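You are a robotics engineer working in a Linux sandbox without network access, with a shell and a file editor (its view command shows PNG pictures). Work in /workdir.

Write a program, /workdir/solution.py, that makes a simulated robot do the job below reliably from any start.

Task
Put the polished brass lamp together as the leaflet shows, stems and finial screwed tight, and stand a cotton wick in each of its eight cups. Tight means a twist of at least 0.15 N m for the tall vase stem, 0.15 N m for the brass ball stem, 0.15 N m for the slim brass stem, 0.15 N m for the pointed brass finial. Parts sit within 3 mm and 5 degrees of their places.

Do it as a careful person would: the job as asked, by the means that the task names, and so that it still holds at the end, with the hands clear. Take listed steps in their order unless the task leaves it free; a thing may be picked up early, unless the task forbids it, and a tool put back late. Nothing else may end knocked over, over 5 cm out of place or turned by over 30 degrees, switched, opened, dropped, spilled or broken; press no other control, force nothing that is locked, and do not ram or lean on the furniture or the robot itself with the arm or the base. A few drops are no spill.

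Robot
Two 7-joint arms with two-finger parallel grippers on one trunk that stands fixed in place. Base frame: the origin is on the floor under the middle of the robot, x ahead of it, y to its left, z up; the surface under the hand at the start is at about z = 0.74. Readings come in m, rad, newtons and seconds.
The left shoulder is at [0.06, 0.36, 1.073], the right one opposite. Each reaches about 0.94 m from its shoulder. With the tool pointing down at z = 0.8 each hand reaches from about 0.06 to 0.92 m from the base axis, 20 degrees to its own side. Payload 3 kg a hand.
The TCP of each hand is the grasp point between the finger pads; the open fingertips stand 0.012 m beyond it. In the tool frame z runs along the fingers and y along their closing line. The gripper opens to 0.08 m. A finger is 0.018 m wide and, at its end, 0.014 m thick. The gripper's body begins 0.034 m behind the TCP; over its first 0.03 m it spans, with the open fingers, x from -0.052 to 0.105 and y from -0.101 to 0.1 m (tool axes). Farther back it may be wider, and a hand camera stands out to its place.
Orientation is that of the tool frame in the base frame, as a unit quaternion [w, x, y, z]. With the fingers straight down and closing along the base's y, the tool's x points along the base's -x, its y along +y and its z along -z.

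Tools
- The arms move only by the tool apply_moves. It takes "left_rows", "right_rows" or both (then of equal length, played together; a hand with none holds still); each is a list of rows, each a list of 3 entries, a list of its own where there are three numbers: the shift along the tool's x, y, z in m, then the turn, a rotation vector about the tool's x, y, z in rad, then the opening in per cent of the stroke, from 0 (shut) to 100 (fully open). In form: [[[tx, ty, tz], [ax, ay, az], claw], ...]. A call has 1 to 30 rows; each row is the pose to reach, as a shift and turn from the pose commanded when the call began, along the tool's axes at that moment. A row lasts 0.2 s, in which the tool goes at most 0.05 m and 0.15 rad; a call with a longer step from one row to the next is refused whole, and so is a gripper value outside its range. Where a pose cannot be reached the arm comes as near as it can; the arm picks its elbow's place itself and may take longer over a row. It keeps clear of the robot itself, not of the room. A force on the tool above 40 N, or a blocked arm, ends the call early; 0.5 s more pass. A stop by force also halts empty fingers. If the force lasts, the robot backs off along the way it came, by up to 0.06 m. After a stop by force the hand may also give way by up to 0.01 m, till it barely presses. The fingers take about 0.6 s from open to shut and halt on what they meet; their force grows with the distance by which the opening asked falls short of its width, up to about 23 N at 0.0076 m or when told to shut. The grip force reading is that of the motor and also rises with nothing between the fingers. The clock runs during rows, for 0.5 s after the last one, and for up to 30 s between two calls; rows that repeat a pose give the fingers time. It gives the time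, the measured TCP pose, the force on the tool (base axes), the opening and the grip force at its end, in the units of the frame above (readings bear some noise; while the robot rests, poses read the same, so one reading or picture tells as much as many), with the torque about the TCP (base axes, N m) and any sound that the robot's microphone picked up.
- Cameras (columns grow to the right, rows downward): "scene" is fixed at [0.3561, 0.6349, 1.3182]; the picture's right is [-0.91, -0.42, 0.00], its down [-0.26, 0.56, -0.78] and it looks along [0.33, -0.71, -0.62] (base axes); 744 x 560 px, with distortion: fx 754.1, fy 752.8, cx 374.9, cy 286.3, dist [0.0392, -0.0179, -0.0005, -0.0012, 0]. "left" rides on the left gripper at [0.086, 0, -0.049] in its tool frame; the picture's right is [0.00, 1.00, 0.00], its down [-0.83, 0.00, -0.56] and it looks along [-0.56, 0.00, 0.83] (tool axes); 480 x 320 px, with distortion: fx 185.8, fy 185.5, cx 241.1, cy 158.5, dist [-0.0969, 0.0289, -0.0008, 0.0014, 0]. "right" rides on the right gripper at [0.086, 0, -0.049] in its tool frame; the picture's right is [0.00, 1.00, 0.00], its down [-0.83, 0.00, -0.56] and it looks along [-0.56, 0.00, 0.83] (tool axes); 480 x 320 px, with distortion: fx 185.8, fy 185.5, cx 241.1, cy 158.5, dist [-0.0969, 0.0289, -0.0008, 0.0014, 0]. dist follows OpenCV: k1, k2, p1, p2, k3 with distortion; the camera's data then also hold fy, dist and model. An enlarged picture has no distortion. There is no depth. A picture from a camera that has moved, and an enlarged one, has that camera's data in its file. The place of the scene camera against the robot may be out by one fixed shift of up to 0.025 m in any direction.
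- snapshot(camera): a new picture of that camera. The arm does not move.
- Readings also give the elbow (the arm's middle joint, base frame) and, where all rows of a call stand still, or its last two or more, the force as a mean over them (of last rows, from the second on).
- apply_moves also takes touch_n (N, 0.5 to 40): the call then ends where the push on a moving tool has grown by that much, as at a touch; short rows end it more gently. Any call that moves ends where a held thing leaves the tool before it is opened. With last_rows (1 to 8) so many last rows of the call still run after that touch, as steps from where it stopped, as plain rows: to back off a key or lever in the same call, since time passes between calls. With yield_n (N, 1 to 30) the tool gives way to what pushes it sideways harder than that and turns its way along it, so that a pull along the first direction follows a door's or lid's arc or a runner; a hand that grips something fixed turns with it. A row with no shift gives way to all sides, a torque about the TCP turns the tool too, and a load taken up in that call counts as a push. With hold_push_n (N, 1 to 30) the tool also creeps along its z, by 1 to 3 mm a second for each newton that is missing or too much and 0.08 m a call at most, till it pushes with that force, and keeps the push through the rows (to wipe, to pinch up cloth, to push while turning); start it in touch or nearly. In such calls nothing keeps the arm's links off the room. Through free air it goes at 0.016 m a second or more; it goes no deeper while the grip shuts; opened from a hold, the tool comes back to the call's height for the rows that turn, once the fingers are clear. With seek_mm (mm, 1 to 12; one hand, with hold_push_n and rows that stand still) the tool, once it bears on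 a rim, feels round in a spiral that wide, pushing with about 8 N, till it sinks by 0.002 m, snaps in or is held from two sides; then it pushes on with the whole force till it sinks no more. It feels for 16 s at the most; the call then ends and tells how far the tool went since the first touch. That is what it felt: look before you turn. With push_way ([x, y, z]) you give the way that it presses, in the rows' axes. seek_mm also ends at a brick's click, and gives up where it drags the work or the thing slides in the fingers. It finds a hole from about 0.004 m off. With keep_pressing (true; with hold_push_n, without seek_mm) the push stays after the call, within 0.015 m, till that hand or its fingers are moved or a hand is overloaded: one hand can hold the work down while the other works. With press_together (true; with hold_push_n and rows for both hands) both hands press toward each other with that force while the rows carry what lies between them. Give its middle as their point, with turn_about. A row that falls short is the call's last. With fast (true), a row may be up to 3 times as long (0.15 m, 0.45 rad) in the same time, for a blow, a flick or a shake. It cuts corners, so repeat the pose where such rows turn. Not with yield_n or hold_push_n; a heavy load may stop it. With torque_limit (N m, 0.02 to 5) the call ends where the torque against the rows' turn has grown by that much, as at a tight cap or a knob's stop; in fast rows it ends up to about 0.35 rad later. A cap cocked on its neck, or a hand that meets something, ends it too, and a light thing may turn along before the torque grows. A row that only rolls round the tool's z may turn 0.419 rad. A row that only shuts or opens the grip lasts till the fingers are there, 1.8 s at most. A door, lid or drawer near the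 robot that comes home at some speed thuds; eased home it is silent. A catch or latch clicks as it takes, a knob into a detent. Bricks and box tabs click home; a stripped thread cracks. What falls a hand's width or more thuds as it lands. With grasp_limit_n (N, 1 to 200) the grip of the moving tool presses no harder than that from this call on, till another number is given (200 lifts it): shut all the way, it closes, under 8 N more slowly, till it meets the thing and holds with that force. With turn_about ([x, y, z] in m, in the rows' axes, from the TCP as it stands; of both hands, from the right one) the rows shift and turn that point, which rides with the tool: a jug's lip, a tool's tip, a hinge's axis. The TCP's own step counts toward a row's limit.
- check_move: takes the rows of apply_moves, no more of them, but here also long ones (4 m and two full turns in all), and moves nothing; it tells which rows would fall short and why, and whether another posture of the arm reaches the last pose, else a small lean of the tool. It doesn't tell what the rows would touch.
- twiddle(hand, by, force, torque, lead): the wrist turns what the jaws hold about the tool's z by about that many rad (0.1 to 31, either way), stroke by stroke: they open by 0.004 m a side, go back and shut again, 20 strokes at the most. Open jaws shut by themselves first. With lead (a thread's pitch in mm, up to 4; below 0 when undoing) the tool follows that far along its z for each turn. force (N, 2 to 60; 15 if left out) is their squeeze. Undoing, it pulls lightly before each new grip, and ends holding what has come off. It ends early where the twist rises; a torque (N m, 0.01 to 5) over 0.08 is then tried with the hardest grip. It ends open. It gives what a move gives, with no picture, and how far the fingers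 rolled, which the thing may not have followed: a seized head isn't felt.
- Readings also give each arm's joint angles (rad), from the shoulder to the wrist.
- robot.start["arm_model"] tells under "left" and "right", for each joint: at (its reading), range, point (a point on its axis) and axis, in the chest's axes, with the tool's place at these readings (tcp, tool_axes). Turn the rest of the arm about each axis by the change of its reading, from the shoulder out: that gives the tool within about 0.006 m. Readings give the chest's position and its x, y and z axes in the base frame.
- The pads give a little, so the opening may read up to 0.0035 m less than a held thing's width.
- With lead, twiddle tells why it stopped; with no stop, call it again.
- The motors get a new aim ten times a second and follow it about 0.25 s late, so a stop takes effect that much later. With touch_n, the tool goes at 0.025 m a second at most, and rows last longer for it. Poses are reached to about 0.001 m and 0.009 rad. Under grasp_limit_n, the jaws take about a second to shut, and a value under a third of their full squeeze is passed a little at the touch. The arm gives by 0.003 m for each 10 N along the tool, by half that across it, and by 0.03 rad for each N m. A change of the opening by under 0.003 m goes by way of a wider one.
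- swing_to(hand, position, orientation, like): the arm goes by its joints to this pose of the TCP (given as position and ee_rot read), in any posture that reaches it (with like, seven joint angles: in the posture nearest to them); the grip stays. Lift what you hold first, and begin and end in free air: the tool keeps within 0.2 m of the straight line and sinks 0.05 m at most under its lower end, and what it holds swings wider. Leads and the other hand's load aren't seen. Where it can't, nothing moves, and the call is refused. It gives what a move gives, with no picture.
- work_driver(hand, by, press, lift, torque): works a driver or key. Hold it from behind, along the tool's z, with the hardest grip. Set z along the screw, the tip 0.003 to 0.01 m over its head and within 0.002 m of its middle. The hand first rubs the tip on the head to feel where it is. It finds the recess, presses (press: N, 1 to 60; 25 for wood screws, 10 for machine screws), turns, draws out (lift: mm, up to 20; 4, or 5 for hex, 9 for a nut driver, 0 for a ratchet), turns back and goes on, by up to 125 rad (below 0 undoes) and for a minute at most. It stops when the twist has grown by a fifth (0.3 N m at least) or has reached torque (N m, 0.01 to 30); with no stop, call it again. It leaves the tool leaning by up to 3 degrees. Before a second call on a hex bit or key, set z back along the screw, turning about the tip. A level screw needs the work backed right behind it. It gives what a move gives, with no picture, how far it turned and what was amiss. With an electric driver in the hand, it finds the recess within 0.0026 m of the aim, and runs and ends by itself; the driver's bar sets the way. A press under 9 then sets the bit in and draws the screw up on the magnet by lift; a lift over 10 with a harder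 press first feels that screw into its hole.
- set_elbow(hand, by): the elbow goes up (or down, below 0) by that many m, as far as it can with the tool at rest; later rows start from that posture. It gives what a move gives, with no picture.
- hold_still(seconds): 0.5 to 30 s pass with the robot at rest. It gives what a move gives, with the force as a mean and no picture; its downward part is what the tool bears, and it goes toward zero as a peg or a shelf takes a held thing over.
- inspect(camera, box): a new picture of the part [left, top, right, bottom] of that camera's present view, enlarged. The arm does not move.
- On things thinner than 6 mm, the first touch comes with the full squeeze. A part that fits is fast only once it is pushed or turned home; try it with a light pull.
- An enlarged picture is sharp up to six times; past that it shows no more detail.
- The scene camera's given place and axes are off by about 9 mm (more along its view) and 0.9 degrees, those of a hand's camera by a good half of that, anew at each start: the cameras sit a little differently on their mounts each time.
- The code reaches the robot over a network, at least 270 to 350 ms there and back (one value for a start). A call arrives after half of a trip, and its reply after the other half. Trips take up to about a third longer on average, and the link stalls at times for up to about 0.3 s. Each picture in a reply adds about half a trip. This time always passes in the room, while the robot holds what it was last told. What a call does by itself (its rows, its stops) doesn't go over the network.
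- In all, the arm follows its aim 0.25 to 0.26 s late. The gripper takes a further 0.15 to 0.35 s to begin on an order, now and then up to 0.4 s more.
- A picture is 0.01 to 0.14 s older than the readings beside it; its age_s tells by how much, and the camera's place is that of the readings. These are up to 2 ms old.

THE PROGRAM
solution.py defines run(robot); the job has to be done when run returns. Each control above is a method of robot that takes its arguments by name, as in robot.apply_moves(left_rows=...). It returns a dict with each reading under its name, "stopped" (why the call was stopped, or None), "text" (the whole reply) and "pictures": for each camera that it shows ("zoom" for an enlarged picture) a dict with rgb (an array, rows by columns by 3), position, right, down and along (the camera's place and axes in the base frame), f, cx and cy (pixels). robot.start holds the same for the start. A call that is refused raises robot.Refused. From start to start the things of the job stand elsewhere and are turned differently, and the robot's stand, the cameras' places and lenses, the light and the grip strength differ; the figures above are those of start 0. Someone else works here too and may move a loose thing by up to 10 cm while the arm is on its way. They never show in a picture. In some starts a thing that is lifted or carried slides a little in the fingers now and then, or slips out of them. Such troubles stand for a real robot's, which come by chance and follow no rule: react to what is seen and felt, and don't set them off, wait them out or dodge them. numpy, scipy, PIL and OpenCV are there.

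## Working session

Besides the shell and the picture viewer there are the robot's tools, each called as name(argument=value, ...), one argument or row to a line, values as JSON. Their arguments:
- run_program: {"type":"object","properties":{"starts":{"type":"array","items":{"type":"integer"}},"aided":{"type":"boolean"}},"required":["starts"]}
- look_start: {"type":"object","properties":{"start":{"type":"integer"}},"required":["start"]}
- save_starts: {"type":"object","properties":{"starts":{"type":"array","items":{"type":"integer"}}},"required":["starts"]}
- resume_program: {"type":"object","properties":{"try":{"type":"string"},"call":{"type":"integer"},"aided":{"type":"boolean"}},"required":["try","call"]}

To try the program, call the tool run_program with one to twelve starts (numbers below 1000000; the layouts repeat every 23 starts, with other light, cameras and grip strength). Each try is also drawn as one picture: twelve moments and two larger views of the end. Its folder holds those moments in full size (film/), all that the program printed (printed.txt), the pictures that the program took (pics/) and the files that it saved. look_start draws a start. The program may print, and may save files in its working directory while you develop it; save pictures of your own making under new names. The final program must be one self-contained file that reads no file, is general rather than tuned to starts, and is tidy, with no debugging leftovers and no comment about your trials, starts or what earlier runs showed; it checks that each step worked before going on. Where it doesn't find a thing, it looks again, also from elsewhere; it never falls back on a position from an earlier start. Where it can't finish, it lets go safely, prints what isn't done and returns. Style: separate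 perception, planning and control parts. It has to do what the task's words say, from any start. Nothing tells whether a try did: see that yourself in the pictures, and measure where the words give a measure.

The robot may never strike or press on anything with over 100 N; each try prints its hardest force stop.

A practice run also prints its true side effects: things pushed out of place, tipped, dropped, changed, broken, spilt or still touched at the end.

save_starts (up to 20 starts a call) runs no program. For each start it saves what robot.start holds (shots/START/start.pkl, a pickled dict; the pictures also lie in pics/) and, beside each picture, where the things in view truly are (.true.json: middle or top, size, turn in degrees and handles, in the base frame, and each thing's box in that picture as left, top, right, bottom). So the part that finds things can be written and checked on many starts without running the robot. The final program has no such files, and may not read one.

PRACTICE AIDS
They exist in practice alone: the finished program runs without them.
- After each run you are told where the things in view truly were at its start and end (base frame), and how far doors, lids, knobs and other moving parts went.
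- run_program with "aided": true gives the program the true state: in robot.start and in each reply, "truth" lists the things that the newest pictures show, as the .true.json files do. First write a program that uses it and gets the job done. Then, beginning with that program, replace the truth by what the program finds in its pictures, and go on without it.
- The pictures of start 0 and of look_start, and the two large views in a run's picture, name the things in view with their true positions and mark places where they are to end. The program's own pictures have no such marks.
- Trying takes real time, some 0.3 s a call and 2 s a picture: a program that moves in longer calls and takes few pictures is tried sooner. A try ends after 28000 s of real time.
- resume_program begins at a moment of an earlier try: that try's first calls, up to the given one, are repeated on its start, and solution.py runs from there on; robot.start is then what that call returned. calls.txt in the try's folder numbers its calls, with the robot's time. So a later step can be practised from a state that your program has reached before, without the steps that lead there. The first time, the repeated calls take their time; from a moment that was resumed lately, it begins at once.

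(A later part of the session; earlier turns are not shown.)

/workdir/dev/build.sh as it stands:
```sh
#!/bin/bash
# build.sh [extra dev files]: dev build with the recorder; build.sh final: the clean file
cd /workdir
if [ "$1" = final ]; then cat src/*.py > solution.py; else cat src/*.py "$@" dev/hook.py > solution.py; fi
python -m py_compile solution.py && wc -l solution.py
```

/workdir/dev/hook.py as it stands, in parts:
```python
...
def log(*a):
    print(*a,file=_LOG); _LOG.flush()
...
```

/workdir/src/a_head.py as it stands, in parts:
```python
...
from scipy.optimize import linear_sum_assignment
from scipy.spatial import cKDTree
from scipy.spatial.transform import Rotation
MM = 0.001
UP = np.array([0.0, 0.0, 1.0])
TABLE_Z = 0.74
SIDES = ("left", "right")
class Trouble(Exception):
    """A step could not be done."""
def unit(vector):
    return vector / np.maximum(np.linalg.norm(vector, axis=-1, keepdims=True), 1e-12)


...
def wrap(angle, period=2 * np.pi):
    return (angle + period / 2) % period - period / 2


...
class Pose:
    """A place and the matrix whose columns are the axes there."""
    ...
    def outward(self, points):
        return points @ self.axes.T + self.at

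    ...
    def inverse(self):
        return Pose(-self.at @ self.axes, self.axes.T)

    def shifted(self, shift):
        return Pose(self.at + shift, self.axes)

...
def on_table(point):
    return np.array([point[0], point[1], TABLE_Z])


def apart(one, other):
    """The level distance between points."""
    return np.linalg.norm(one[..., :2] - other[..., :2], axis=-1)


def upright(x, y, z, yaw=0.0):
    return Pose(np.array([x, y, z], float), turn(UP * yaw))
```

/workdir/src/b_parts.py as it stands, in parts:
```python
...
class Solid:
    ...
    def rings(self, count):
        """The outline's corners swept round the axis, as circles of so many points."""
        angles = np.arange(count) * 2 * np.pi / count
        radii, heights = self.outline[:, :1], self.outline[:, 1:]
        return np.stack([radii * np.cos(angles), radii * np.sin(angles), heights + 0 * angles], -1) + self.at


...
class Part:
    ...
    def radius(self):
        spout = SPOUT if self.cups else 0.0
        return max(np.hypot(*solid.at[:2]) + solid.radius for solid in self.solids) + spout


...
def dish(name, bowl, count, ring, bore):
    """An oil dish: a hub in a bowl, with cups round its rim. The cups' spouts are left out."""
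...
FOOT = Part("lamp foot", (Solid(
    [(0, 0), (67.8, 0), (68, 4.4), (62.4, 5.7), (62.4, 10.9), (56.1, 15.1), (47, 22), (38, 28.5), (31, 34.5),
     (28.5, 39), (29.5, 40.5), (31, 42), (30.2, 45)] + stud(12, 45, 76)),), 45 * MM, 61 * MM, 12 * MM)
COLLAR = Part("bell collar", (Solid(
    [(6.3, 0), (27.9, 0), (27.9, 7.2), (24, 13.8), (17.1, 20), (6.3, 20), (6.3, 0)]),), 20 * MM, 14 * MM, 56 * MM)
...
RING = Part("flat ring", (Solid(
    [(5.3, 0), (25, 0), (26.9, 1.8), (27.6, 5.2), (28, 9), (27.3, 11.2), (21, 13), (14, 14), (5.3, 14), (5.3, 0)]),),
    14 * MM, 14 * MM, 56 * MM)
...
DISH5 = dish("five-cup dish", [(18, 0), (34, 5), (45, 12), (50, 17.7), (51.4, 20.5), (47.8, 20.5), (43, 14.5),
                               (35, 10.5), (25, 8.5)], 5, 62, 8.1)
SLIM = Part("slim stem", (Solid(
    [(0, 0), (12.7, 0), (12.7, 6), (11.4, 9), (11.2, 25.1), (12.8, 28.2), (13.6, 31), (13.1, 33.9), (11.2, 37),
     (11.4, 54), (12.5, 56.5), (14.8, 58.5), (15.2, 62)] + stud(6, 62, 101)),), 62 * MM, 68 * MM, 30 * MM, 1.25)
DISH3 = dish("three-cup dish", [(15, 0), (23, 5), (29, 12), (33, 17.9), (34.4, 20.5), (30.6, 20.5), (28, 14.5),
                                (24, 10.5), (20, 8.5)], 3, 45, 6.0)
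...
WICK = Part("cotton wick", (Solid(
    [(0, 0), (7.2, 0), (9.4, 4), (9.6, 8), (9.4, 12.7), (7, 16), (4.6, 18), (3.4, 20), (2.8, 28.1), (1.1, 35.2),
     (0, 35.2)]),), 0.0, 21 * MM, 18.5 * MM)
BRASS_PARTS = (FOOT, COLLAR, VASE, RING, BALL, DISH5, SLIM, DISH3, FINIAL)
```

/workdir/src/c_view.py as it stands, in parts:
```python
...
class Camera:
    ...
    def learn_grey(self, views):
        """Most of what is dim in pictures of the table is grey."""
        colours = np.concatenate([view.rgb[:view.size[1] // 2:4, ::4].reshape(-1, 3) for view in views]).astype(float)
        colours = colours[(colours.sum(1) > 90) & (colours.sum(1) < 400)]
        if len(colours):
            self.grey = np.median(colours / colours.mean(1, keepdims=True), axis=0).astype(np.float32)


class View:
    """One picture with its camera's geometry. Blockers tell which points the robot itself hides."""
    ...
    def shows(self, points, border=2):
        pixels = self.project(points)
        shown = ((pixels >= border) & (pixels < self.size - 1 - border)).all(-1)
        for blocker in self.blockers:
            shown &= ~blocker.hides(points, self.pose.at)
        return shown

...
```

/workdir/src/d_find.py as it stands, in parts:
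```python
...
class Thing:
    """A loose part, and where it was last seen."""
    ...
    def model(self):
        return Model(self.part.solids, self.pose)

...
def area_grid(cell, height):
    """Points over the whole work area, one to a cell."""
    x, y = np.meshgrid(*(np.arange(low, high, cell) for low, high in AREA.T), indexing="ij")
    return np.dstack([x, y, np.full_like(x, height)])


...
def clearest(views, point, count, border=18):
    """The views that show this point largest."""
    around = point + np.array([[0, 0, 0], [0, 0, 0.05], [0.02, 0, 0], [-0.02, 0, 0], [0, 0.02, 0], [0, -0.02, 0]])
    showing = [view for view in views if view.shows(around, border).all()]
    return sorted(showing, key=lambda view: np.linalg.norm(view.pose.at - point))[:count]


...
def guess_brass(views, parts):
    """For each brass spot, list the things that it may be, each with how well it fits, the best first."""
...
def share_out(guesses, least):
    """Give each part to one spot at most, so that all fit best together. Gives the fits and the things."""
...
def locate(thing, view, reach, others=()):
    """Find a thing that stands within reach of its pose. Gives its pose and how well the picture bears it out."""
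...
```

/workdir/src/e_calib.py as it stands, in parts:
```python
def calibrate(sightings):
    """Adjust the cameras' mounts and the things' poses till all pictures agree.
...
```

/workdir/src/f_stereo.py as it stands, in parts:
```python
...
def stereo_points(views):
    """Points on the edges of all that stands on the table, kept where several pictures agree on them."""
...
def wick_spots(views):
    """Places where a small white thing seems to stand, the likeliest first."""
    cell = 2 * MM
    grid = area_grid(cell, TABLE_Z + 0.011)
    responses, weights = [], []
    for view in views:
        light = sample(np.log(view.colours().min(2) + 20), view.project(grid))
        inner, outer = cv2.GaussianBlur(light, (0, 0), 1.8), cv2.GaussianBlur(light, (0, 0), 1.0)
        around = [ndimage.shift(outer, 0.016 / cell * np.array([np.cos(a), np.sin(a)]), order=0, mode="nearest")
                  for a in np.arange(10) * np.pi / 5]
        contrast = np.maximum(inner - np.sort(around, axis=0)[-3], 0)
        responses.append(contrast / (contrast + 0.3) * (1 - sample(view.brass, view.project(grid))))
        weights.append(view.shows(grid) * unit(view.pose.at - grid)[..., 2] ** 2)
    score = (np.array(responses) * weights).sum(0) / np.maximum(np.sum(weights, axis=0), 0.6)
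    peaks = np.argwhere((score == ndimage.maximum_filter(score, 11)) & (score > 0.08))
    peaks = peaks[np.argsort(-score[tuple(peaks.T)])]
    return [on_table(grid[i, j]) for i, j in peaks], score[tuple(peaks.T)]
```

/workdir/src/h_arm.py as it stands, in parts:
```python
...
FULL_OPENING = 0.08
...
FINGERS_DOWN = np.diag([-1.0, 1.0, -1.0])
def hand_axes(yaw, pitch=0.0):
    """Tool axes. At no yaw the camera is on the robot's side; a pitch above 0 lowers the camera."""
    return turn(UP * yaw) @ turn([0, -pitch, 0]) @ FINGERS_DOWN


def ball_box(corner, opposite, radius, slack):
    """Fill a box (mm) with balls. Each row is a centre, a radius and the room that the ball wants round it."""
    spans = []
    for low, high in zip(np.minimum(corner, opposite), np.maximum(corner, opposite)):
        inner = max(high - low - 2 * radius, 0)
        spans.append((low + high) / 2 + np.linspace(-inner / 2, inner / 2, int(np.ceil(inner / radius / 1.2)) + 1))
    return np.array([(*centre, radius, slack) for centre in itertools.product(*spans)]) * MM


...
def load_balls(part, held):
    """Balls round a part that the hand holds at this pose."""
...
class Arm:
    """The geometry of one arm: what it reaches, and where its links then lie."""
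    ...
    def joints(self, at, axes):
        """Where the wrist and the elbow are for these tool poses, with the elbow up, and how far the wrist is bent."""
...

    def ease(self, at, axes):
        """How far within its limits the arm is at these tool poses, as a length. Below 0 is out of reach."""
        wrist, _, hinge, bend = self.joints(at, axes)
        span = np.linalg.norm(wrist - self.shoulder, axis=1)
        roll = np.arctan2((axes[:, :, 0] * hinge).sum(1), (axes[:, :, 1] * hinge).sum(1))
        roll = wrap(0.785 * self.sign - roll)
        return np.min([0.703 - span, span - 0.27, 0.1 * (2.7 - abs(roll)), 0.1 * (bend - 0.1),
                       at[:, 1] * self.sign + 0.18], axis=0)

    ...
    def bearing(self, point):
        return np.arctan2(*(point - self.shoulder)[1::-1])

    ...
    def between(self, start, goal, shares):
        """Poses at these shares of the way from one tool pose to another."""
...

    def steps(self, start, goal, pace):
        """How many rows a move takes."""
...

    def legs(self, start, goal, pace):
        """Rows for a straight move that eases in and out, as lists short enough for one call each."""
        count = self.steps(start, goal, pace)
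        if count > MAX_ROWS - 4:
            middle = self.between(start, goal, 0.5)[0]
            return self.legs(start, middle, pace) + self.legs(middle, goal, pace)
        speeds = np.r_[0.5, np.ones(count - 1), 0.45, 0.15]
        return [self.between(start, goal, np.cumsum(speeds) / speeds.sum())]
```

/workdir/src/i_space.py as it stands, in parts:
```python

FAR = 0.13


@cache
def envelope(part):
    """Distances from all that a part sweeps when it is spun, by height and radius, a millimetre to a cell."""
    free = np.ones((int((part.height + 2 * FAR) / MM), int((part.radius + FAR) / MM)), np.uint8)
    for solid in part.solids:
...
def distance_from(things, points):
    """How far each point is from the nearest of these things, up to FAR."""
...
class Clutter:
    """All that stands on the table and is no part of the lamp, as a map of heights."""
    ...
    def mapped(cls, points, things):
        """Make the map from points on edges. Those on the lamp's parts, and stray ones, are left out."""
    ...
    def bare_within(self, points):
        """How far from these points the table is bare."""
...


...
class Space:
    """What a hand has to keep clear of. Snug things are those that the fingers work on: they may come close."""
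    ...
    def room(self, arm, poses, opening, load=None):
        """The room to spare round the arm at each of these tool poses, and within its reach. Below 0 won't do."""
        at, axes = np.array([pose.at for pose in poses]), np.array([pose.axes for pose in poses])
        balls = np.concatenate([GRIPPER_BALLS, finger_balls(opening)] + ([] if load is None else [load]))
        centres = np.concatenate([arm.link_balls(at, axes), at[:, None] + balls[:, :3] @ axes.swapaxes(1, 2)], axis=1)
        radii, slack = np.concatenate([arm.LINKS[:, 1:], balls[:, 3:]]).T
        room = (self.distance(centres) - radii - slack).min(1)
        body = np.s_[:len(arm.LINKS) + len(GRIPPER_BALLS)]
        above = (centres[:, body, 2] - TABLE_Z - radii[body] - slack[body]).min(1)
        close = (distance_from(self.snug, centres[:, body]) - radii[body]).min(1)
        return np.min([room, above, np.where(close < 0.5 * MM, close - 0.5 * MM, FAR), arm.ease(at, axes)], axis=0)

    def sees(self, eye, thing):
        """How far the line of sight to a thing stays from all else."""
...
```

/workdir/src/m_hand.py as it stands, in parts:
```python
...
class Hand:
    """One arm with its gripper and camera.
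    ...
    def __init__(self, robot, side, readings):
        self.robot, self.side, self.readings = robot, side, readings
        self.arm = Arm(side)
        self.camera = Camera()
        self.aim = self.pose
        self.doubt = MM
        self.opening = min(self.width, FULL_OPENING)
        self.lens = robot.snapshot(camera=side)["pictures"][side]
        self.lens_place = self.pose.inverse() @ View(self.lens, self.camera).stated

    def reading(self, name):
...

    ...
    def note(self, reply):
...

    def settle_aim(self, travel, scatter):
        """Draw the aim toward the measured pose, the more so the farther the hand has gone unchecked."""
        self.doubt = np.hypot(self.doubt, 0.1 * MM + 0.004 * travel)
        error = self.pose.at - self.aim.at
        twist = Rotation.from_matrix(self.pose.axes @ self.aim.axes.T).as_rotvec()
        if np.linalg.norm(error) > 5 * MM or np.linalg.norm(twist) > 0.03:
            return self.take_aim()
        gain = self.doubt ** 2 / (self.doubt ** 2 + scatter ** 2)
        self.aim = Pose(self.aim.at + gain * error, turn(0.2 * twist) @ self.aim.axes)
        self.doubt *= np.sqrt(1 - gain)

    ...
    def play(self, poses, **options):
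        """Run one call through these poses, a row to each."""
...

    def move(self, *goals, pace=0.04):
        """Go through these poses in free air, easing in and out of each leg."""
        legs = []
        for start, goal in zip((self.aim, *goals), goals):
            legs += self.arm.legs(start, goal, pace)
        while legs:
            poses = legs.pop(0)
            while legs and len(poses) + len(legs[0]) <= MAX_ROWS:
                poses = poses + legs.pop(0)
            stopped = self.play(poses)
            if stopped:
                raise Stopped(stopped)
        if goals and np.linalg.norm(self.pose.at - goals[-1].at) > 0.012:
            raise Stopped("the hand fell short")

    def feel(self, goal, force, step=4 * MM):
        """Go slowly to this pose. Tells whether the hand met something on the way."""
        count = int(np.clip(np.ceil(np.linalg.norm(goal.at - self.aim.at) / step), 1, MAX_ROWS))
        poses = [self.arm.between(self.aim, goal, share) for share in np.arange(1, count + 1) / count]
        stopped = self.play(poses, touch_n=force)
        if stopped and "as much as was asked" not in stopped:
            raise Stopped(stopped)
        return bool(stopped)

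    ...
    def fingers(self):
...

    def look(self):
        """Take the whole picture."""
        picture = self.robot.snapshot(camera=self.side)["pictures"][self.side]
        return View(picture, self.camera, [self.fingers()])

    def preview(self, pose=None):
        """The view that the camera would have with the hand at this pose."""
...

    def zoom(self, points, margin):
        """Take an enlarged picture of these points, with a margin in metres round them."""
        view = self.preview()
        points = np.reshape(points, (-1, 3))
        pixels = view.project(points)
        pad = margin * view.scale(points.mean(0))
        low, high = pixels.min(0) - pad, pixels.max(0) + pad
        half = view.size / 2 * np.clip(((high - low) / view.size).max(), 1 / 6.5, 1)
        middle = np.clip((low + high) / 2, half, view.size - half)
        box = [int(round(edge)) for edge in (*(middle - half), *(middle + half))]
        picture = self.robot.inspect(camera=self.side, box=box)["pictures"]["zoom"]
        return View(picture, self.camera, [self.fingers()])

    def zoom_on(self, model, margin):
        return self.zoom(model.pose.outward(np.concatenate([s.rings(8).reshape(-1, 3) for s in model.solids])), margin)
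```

```bash
cd /workdir; python - <<'E'
p='src/h_arm.py'; s=open(p).read()
s=s.replace("span - 0.27, 0.1 * (2.7 - abs(roll)), 0.1 * (bend - 0.1),","span - 0.225, 0.1 * (2.7 - abs(roll)), 0.03 * (bend + 0.2),")
s=s.replace('''    def ease(self, at, axes):
        """How far within its limits the arm is at these tool poses, as a length. Below 0 is out of reach."""
''','''    def ease(self, poses):
        """How far within its limits the arm is at these tool poses, as a length. Below 0 is out of reach."""
        at, axes = stacked(poses)
''')
s=s.replace('''def ball_box(''','''def stacked(poses):
    return np.array([pose.at for pose in poses]), np.array([pose.axes for pose in poses])


def ball_box(''',1)
open(p,'w').write(s)
p='src/i_space.py'; s=open(p).read()
s=s.replace('''        """The room to spare round the arm at each of these tool poses, and within its reach. Below 0 won't do."""
        at, axes = np.array([pose.at for pose in poses]), np.array([pose.axes for pose in poses])
''','''        """The room to spare round the arm at each of these tool poses. Below 0 won't do."""
        at, axes = stacked(poses)
''').replace("close - 0.5 * MM, FAR), arm.ease(at, axes)], axis=0)","close - 0.5 * MM, FAR)], axis=0)")
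s+='''
    def route(self, arm, start, goal, opening, load=None):
        """Tool poses that lead from one pose to another, short and with room to spare."""
        least = min(0.0, *self.room(arm, [start, goal], opening, load) - 3 * MM)
        tightest = min(0.0, *arm.ease([start, goal])) - 5 * MM
        lifts = (0.0, 0.04, 0.09, 0.15, 0.22, 0.3)
        middle = arm.between(start, goal, 0.5)[0]
        inward = unit(on_table(arm.rest.at) - on_table(middle.at))
        vias = [Pose(on_table(middle.at) + inward * pull + UP * (height - TABLE_Z), middle.axes)
                for pull in (0.0, 0.12, 0.25) for height in (max(start.at[2], goal.at[2]), 1.17)]
        nodes = [start.shifted(UP * lift) for lift in lifts] + [goal.shifted(UP * lift) for lift in lifts] + vias
        first, last = 0, len(lifts)

        @cache
        def crampedness(one, other):
            shares = np.linspace(0, 1, arm.steps(nodes[one], nodes[other], 0.015) + 1)
            poses = arm.between(nodes[one], nodes[other], shares)
            if arm.ease(poses).min() < tightest:
                return np.inf
            room = self.room(arm, poses, opening, load).min()
            straight_up = max(one, other) < last or last <= min(one, other) <= max(one, other) < 2 * last
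            return np.inf if room < least else 0.0 if straight_up else 20 * max(0.025 - room, 0)

        def length(path):
            return sum(np.linalg.norm(nodes[a].at - nodes[b].at) + 0.03 for a, b in itertools.pairwise(path))

        paths = [list(dict.fromkeys((first, up, *via, down, last))) for up in range(last)
                 for down in range(last, 2 * last) for via in [()] + [(i,) for i in range(2 * last, len(nodes))]]
        best, lowest = None, np.inf
        for path in sorted(paths, key=length):
            cost = length(path)
            for leg in itertools.pairwise(path):
                if cost < lowest:
                    cost += crampedness(*leg)
            if cost < lowest:
                best, lowest = path, cost
        if best is None:
            raise Trouble(f"the {arm.side} arm finds no free way")
        return [nodes[i] for i in best[1:]]
'''
open(p,'w').write(s)
E
cat > src/j_plan.py <<'E'


ARMS = {side: Arm(side) for side in SIDES}
YAWS = np.radians(np.arange(0, 360, 15))
PITCHES = (0.0, 0.2, -0.2, 0.4, -0.4, 0.55, -0.6, -0.75, -0.9)
HOVER = 0.11


@dataclass
class Lamp:
    """The parts that are together so far, from the foot up, and the wicks in their cups."""

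    parts: list
    wicks: list = field(default_factory=list)

    @property
    def things(self):
        return self.parts + self.wicks

    @property
    def seat(self):
        """Where the next part is to rest."""
        return self.parts[-1].pose.outward(UP * self.parts[-1].part.seat)

    @property
    def stem(self):
        """The part whose stud stands out at the top."""
        return next(thing for thing in self.parts[::-1] if thing.part is FOOT or thing.part.lead)

    @property
    def tip(self):
        return self.stem.pose.outward(UP * self.stem.part.height)

    def move(self, change):
        for thing in self.things:
            thing.pose = change @ thing.pose

    def grown(self, count):
        """The lamp as it will be with so many parts."""
        lamp = Lamp(list(self.parts), list(self.wicks))
        for part in BRASS_PARTS[len(lamp.parts):count]:
            lamp.parts.append(Thing(part, Pose(lamp.seat)))
        return lamp


@dataclass
class Spot:
    """A place where a part is taken or left: what is round it, and how the hand may work there."""

    base: np.ndarray
    space: Space
    lift: float = HOVER
    yaws: np.ndarray = field(default_factory=lambda: YAWS)
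    steep: bool = False
    twiddled: bool = False


@dataclass
class Grasp:
    """A way to take a part: by which arm, and with which tool pose."""

    arm: Arm
    pose: Pose
    pitch: float
    cost: float


def jaw_gap(part):
    """The opening with which the fingers pass down beside a part."""
    return min(part.grip_width + 0.014, FULL_OPENING)


def usual_hold(part, pitch):
    """A part's pose in the tool's frame when it is gripped. The fingertips are as low at any pitch."""
    rise = max(0.012 * (np.cos(pitch) - 1) + 0.009 * abs(np.sin(pitch)), 0)
    return Pose(UP * (part.grip_height + rise), hand_axes(0, pitch)).inverse()


def stance(arm, part, spot, held):
    """The best tool pose at which a part that is held so stands on this spot, and its cost. It may be endless."""
    poses = [upright(*spot.base, yaw) @ held.inverse() for yaw in spot.yaws]
    lifts = np.linspace(0, spot.lift, 2 + int(spot.lift / 0.035))
    spare = np.min([arm.ease([pose.shifted(UP * lift) for pose in poses]) for lift in lifts[[0, -1]]], axis=0)
    for lift in lifts:
        left = np.flatnonzero(spare > 0)
        if len(left):
            room = spot.space.room(arm, [poses[i].shifted(UP * lift) for i in left], jaw_gap(part))
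            spare[left] = np.minimum(spare[left], room)
    if spot.twiddled:
        spare = ndimage.minimum_filter1d(spare, 9, mode="wrap")
    turned = np.array([wrap(Pose(pose.at, pose.axes @ FINGERS_DOWN).yaw - arm.bearing(pose.at)) for pose in poses])
    costs = np.where(spare > 0, 40 * np.maximum(0.02 - spare, 0) + 0.08 * abs(turned), np.inf)
    return costs.min() + 0.3 * apart(spot.base, arm.shoulder), poses[costs.argmin()]


def find_grasp(part, source, target=None, arms=tuple(ARMS.values())):
    """The best way to take a part from one spot so that the same grip sets it on another, or None."""
    best = None
    for pitch, arm in itertools.product(PITCHES[:1] if target and target.steep else PITCHES, arms):
        cost = 1.2 * abs(pitch)
        if best and best.cost < cost + 0.4:
            continue
        extra, pose = stance(arm, part, source, usual_hold(part, pitch))
        cost += extra
        if target and cost < np.inf:
            cost += stance(arm, part, target, usual_hold(part, pitch))[0]
        if cost < (best.cost if best else np.inf):
            best = Grasp(arm, pose, pitch, cost)
    return best


@dataclass
class Bench:
    """All that is known of the table, and the choices that follow from it."""

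    clutter: Clutter
    loose: list = field(default_factory=list)
    lamp: Lamp = field(default_factory=lambda: Lamp([]))
    extent: np.ndarray = None

    def space(self, without=(), snug=()):
        things = [thing for thing in self.loose + self.lamp.things if thing not in (*without, *snug)]
        return Space(self.clutter, things, tuple(snug))

    def spot_of(self, thing, base=None):
        """The spot where a loose thing stands, or would stand."""
        there = thing if base is None else Thing(thing.part, Pose(base))
        return Spot(there.pose.at, self.space([thing], [there]), 0.05 if thing.part is FOOT else HOVER)

    def seat_for(self, part, without=()):
        """The spot on the lamp's top for its next part."""
        seat, yaws = self.lamp.seat, YAWS
        if part is DISH3:
            lower = next(thing for thing in self.lamp.parts if thing.part is DISH5)
            yaws = lower.pose.yaw + np.arange(15) * 2 * np.pi / 15
        snug = [self.lamp.parts[-1], self.lamp.stem, Thing(part, Pose(seat))]
        return Spot(seat, self.space(without, snug), self.lamp.tip[2] - seat[2] + 0.04, yaws, True, bool(part.lead))

    def cup_for(self, dish, index, without=()):
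        """The spot in one of a dish's cups."""
        base = dish.pose.outward(dish.part.cups[index])
        return Spot(base, self.space(without, [dish, Thing(WICK, Pose(base))]), 0.05)

    def ahead(self, part, lamp):
        """The bench as it will be when this part's turn comes, if the lamp is built where this one stands."""
        count = len(BRASS_PARTS) if part is WICK else BRASS_PARTS.index(part)
        gone = BRASS_PARTS[:BRASS_PARTS.index(SLIM) if part is WICK else count]
        return replace(self, loose=[thing for thing in self.loose if thing.part not in gone], lamp=lamp.grown(count))

    def handy(self, thing, lamp, base=None):
        """Tell whether one grip will bring a thing to the lamp, from where it stands or from this base."""
        later = self.ahead(thing.part, lamp)
        source = later.spot_of(thing, base)
        if apart(source.base, lamp.seat) < FOOT.radius + thing.part.radius + 0.012:
            return False
        if thing.part is WICK:
            targets = [later.cup_for(later.lamp.parts[-2], i, [thing]) for i in range(len(DISH3.cups))]
        else:
            targets = [later.seat_for(thing.part, [thing])]
        grasp = find_grasp(thing.part, source)
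        if grasp is None or grasp.cost > 1.3:
            return False
        return sum(find_grasp(thing.part, source, target) is not None for target in targets) > len(targets) / 2

    def bare_places(self, radius):
        """Places among the lamp's parts where the table is bare of clutter within this radius."""
        places = area_grid(0.01, TABLE_Z).reshape(-1, 3)
        places = places[Delaunay(self.extent).find_simplex(places[:, :2]) >= 0]
        return places[self.clutter.bare_within(places) > radius + 0.012]

    def choose_site(self):
        """Where to build the lamp: within both arms' reach, clear of the clutter and near to where the foot is."""
        foot = self.lamp.parts[0].pose.at
        places = np.r_[[foot], self.bare_places(FOOT.radius)]
        reach = np.max([apart(places, arm.shoulder) for arm in ARMS.values()], axis=0)
        headroom = np.min([self.clutter.distance(places + UP * height) for height in (0.13, 0.2, 0.28)], axis=0)
        cost = apart(places, foot) + 10 * np.maximum(reach - 0.695, 0) + 10 * np.maximum(0.125 - headroom, 0)
        cost[1:] += 0.1
        for thing in self.loose:
            distance = apart(places, thing.pose.at)
            cost += 0.05 * (distance < FOOT.radius + thing.part.radius + 0.014)
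            cost += 0.04 * (distance < 0.16) * (thing.part not in BRASS_PARTS[:6])
        return places[cost.argmin()]

    def parking_places(self, thing, near, lamp):
        """Free places to stand a thing on, off the lamp's site, the nearest first."""
        places = self.bare_places(thing.part.radius + 0.01)
        for other in self.loose + self.lamp.parts[:1]:
            if other is not thing:
                places = places[apart(places, other.pose.at) > thing.part.radius + other.part.radius + 0.03]
        reach = np.min([apart(places, arm.shoulder) for arm in ARMS.values()], axis=0)
        cost = apart(places, near) + 4 * np.maximum(0.22 - apart(places, lamp.seat), 0) + 4 * np.maximum(reach - 0.68, 0)
        chosen = []
        for place in places[np.argsort(cost)]:
            if len(chosen) < 30 and all(apart(place, other) > 0.04 for other in chosen):
                chosen.append(place)
        return chosen

    def plan_shift(self, thing, lamp):
        """A grasp and a spot that bring an awkward thing to where it will be handy, or None."""
        source = self.spot_of(thing)
        if find_grasp(thing.part, source):
            for place in self.parking_places(thing, thing.pose.at, lamp):
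                target = self.spot_of(thing, place)
                grasp = find_grasp(thing.part, source, target)
                if grasp and self.handy(thing, lamp, place):
                    return grasp, target
        return None


def posts(arm, yaw=0.0, offset=0.0):
    """Tool poses from which one hand looks over its half of the table."""
    poses = []
    for row, x in enumerate((0.42, 0.55, 0.68, 0.79)):
        for y in (0.12, 0.3, 0.48)[::-1 if row % 2 == 0 else 1]:
            poses.append(Pose(np.array([x + offset, arm.sign * (y - offset), 1.08]), hand_axes(yaw * arm.sign)))
    return [pose for pose, ease in zip(poses, arm.ease(poses)) if ease > 0]


def calibration_posts(arm):
    """Tool poses above all clutter that differ much in their turn, so that a camera's mount shows."""
    tour = ((0.5, 0.25, 0.0, 0.4), (0.62, 0.2, -1.3, 0.0), (0.62, 0.12, -1.3, 0.35), (0.58, 0.06, 0.0, 0.0),
            (0.62, 0.0, 1.2, 0.0), (0.62, 0.1, 0.3, -0.35))
    return [Pose(np.array([x, arm.sign * y, 1.08]), hand_axes(arm.sign * yaw, pitch)) for x, y, yaw, pitch in tour]
E
sed -i 's/^from scipy.spatial import cKDTree/from scipy.spatial import Delaunay, cKDTree/' src/a_head.py
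python - <<'E'
p='/workdir/src/m_hand.py'; s=open(p).read()
s=s.replace("self.arm = Arm(side)","self.arm = ARMS[side]")
s=s.replace('''        self.lens = robot''','''        self.load = self.held = None
        self.lens = robot''')
s=s.replace('''    def move(self, *goals, pace=0.04):
        """Go through these poses in free air, easing in and out of each leg."""
        legs = []
        for start, goal in zip((self.aim, *goals), goals):
            legs += self.arm.legs(start, goal, pace)
''','''    def move(self, *goals, pace=0.04):
        """Go through these poses in free air, easing in and out of each leg, and come to rest."""
        legs = []
        for start, goal in zip((self.aim, *goals), goals):
            legs += self.arm.legs(start, goal, pace)
        legs[-1] += [goals[-1]] * 2
''').replace("if goals and np.linalg","if np.linalg")
s=s.replace('''    def feel(self''','''    def travel(self, goal, space, pace=0.04):
        """Go to this pose by a free way, with the elbow up at both ends."""
        load = load_balls(self.load.part, self.held) if self.load else None
        self.move(*space.route(self.arm, self.aim, goal, max(self.opening, self.width), load), pace=pace)
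        elbow = self.arm.joints(*stacked([self.pose]))[1][0]
        if np.linalg.norm(elbow - self.reading("elbow")) > 0.08:
            self.note(self.robot.set_elbow(hand=self.side, by=float(elbow[2] - self.reading("elbow")[2])))

    def feel(self''').replace("with the elbow up at both ends.","and put the elbow up if it has strayed.")
s=s.replace("poses = [self.arm.between(self.aim, goal, share) for share in np.arange(1, count + 1) / count]\n        stopped = self.play(poses, touch_n=force)","stopped = self.play(self.arm.between(self.aim, goal, np.arange(1, count + 1) / count), touch_n=force)")
s=s.replace('''    def look(self):
        """Take the whole picture."""
        picture = self.robot.snapshot(camera=self.side)["pictures"][self.side]
        return View(picture, self.camera, [self.fingers()])
''','''    def tool_in(self, view):
        """Where the tool was when this picture was taken."""
        return view.stated @ self.lens_place.inverse()

    def look(self):
        """Take the whole picture."""
        return View(self.robot.snapshot(camera=self.side)["pictures"][self.side], self.camera, [self.fingers()])
''')
s=s.replace('''        picture = self.robot.inspect(camera=self.side, box=box)["pictures"]["zoom"]
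        return View(picture, self.camera, [self.fingers()])

    def zoom_on(self, model, margin):
        return self.zoom(model.pose.outward(np.concatenate([s.rings(8).reshape(-1, 3) for s in model.solids])), margin)
''','''        return View(self.robot.inspect(camera=self.side, box=box)["pictures"]["zoom"], self.camera, [self.fingers()])

    def zoom_on(self, things, margin):
        corners = [thing.pose.outward(solid.rings(8).reshape(-1, 3)) for thing in things for solid in thing.part.solids]
        return self.zoom(np.concatenate(corners), margin)
''')
open(p,'w').write(s)
E
sed -i 's/if count > MAX_ROWS - 4:/if count > MAX_ROWS - 6:/' src/h_arm.py
cat > src/p_scout.py <<'E'


class Scout:
    """Takes the hands' cameras round the table and keeps the bench up to date. One hand rests while the other works."""

    def __init__(self, hands, bench):
        self.hands, self.bench = hands, bench
        self.sightings = []

    def rest(self, hand):
        if np.linalg.norm(hand.aim.at - hand.arm.rest.at) > 0.01:
            hand.travel(hand.arm.rest, self.bench.space())

    def call(self, arm):
        """Send the other hand to its rest, and give this arm's hand."""
        for hand in self.hands.values():
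            if hand.arm is not arm:
                self.rest(hand)
        return self.hands[arm.side]

    def visit(self, stops):
        """Go to each of these pairs of an arm and a tool pose that can be got to. Yields its number and the hand."""
        for number, (arm, pose) in enumerate(stops):
            space = self.bench.space()
            if arm.ease([pose])[0] > 0 and space.room(arm, [pose], FULL_OPENING)[0] > 0.01:
                hand = self.call(arm)
                hand.opening = FULL_OPENING
                try:
                    hand.travel(pose, space)
                except NoWay:
                    continue
                yield number, hand

    def sweep(self, stops):
        return [hand.look() for _, hand in self.visit(stops)]

    def calibrate_from_afar(self, things):
        """Learn the cameras' mounts from enlarged pictures of the largest parts."""
        marks = sorted((replace(thing) for thing in things if thing.part not in (COLLAR, RING)),
                       key=lambda thing: -thing.part.radius)
        for _, hand in self.visit([(arm, pose) for arm in list(ARMS.values())[::-1] for pose in calibration_posts(arm)]):
            view = hand.preview()
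            seen = [mark for mark in marks if clearest([view], mark.pose.at, 1, 30)
                    and np.linalg.norm(mark.pose.at - view.pose.at) < 0.56]
            self.sightings += [(hand.zoom_on([mark], 0.02), mark) for mark in seen[:2]]
        calibrate(self.sightings)

    def examine(self, guesses, stops):
        """Take an enlarged picture of each spot from the post that shows it best, and test what it may be."""
        space = self.bench.space()
        stops = [(arm, pose) for arm, pose in stops if space.room(arm, [pose], FULL_OPENING)[0] > 0.01]
        previews = [self.hands[arm.side].preview(pose) for arm, pose in stops]
        chosen = []
        for things in guesses:
            costs = [np.linalg.norm(view.pose.at - things[0].middle)
                     + 30 * max(0.012 - space.sees(view.pose.at, things[0]), 0)
                     + (not clearest([view], things[0].pose.at, 1)) for view in previews]
            chosen.append(int(np.argmin(costs)))
        wanted = sorted(set(chosen))
        results = []
        for number, hand in self.visit([stops[i] for i in wanted]):
            for things in (things for things, post in zip(guesses, chosen) if post == wanted[number]):
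                view = hand.zoom_on(things, 0.02)
                found = [locate(thing, view, 0.012) for thing in things]
                results.append([(support, Thing(thing.part, pose)) for thing, (pose, support) in zip(things, found)])
        return results

    def identify(self, views, stops, parts, allowed):
        """Find as many of these parts as can be, at places that are allowed."""
        kinds = [part for part in BRASS_PARTS if part in parts]
        guesses = [[thing for score, thing in options[:3] if score > options[0][0] - 0.2]
                   for options in guess_brass(views, kinds) if allowed(options[0][1].pose.at)]
        count = parts.count(WICK)
        spots = [spot for spot in (wick_spots(views) if count else []) if allowed(spot)
                 and self.bench.clutter.distance(spot + UP * 0.055) > 0
                 and distance_from([things[0] for things in guesses], spot[None] + UP * 0.01)[0] > 0.012]
        results = self.examine(guesses + [[Thing(WICK, Pose(spot))] for spot in spots[:count + 1]], stops)
        if len(surest_wicks(results, count)) < count:
            results += self.examine([[Thing(WICK, Pose(spot))] for spot in spots[count + 1:count + 9]], stops)
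        brass = share_out([options for options in results if options[0][1].part is not WICK], 0.3)
        return [thing for _, thing in brass] + surest_wicks(results, count)

    def search(self, parts, stops, views=None):
        """Look for these parts where no known thing stands. Gives those that are still missing."""
        known = self.bench.loose + self.bench.lamp.things
        found = self.identify(views or self.sweep(stops), stops, parts,
                              lambda place: distance_from(known, place[None] + UP * 0.006)[0] > 6 * MM)
        self.bench.loose += found
        missing = list(parts)
        for thing in found:
            missing.remove(thing.part)
        return missing

    def survey(self):
        """Calibrate the cameras, map the clutter and find all parts."""
        for hand in self.hands.values():
            hand.move(Pose(on_table(hand.aim.at) + UP * (hand.arm.rest.at[2] - TABLE_Z), hand.aim.axes))
        stops = all_posts()
        views = self.sweep(stops)
        for hand in self.hands.values():
            hand.camera.learn_grey([view for view in views if view.camera is hand.camera])
        self.calibrate_from_afar([thing for _, thing in share_out(guess_brass(views, BRASS_PARTS), 0.5)])
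        points = stereo_points(views)
        self.bench.clutter = Clutter.mapped(points, [thing for _, thing in share_out(guess_brass(views, BRASS_PARTS), 0)])
        missing = self.search([*BRASS_PARTS] + [WICK] * 8, stops, views)
        for yaw, offset in ((-0.7, 0.05), (0.7, -0.03)):
            if missing:
                missing = self.search(missing, all_posts(yaw, offset))
        if FOOT in missing:
            raise Trouble("the lamp foot was not found")
        self.bench.clutter = Clutter.mapped(points, self.bench.loose)
        self.bench.extent = np.array([thing.pose.at[:2] for thing in self.bench.loose])
        self.bench.lamp.parts = [thing for thing in self.bench.loose if thing.part is FOOT]
        self.bench.loose.remove(self.bench.lamp.parts[0])
E
python - <<'E'
p='/workdir/src/j_plan.py'; s=open(p).read()
s=s.replace('''def calibration_posts''','''def all_posts(yaw=0.0, offset=0.0):
    return [(arm, pose) for arm in ARMS.values() for pose in posts(arm, yaw, offset)]


def calibration_posts''')
open(p,'w').write(s)
p='/workdir/src/i_space.py'; s=open(p).read()
s=s.replace('raise Trouble(f"the {arm.side} arm finds','raise NoWay(f"the {arm.side} arm finds').replace('''FAR = 0.13

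''','''FAR = 0.13


class NoWay(Trouble):
    """There is no free way to a pose."""

''',1)
open(p,'w').write(s)
p='/workdir/src/f_stereo.py'; s=open(p).read()
s=s.replace("for i, j in peaks], score[tuple(peaks.T)]\n","for i, j in peaks]\n")
s+='''

def surest_wicks(results, count):
    """Pick so many wicks from examined spots, each at a place of its own."""
    wicks = []
    for support, thing in sorted((option for options in results for option in options), key=lambda option: -option[0]):
        if thing.part is WICK and support > 0.45 and all(apart(thing.pose.at, other.pose.at) > 0.015 for other in wicks):
            wicks.append(thing)
    return wicks[:count]
'''
open(p,'w').write(s)
E
cat > dev/x3.py <<'E'
def run(robot):
    rd=dict(robot.start); H={s:Hand(robot,s,rd) for s in SIDES}
    bench=Bench(Clutter()); sc=Scout(H,bench)
    _ex=sc.examine
    def ex(g,st):
        r=_ex(g,st)
        for o in r: log('EXAM',o[0][1].pose.at.round(3),[(t.part.name[:6],round(s,2)) for s,t in o])
        return r
    sc.examine=ex
    sc.survey()
    for t in bench.loose+bench.lamp.parts: log('FOUND',t.part.name,t.pose.at.round(4))
    print(len(bench.loose))
E
dev/build.sh dev/x3.py; python - <<'E'
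exec(open('/workdir/dev/lib.py').read())
import time
sp=Space(Clutter(),[])
for a in ARMS.values():
    print(len(posts(a)),a.ease(calibration_posts(a)),sp.room(a,calibration_posts(a),.08))
    t=time.time(); print([p.at for p in sp.route(a,a.rest,calibration_posts(a)[2],.08)],time.time()-t)
E
```

```text
1668 solution.py
11 [0.0296 0.046  0.0383 0.0465 0.0144 0.0587] [0.0328 0.033  0.0328 0.033  0.033  0.0328]
[array([0.62, 0.12, 1.08])] 0.027019500732421875
11 [0.0296 0.046  0.0383 0.0465 0.0144 0.0587] [0.0328 0.033  0.0328 0.033  0.033  0.0328]
[array([ 0.62, -0.12,  1.08])] 0.02550220489501953
```

```bash
cd /workdir; wc -l src/*
```

```text
   82 src/a_head.py
  157 src/b_parts.py
  232 src/c_view.py
  191 src/d_find.py
   40 src/e_calib.py
  137 src/f_stereo.py
  134 src/h_arm.py
  155 src/i_space.py
  228 src/j_plan.py
  147 src/m_hand.py
  114 src/p_scout.py
 1617 total
```

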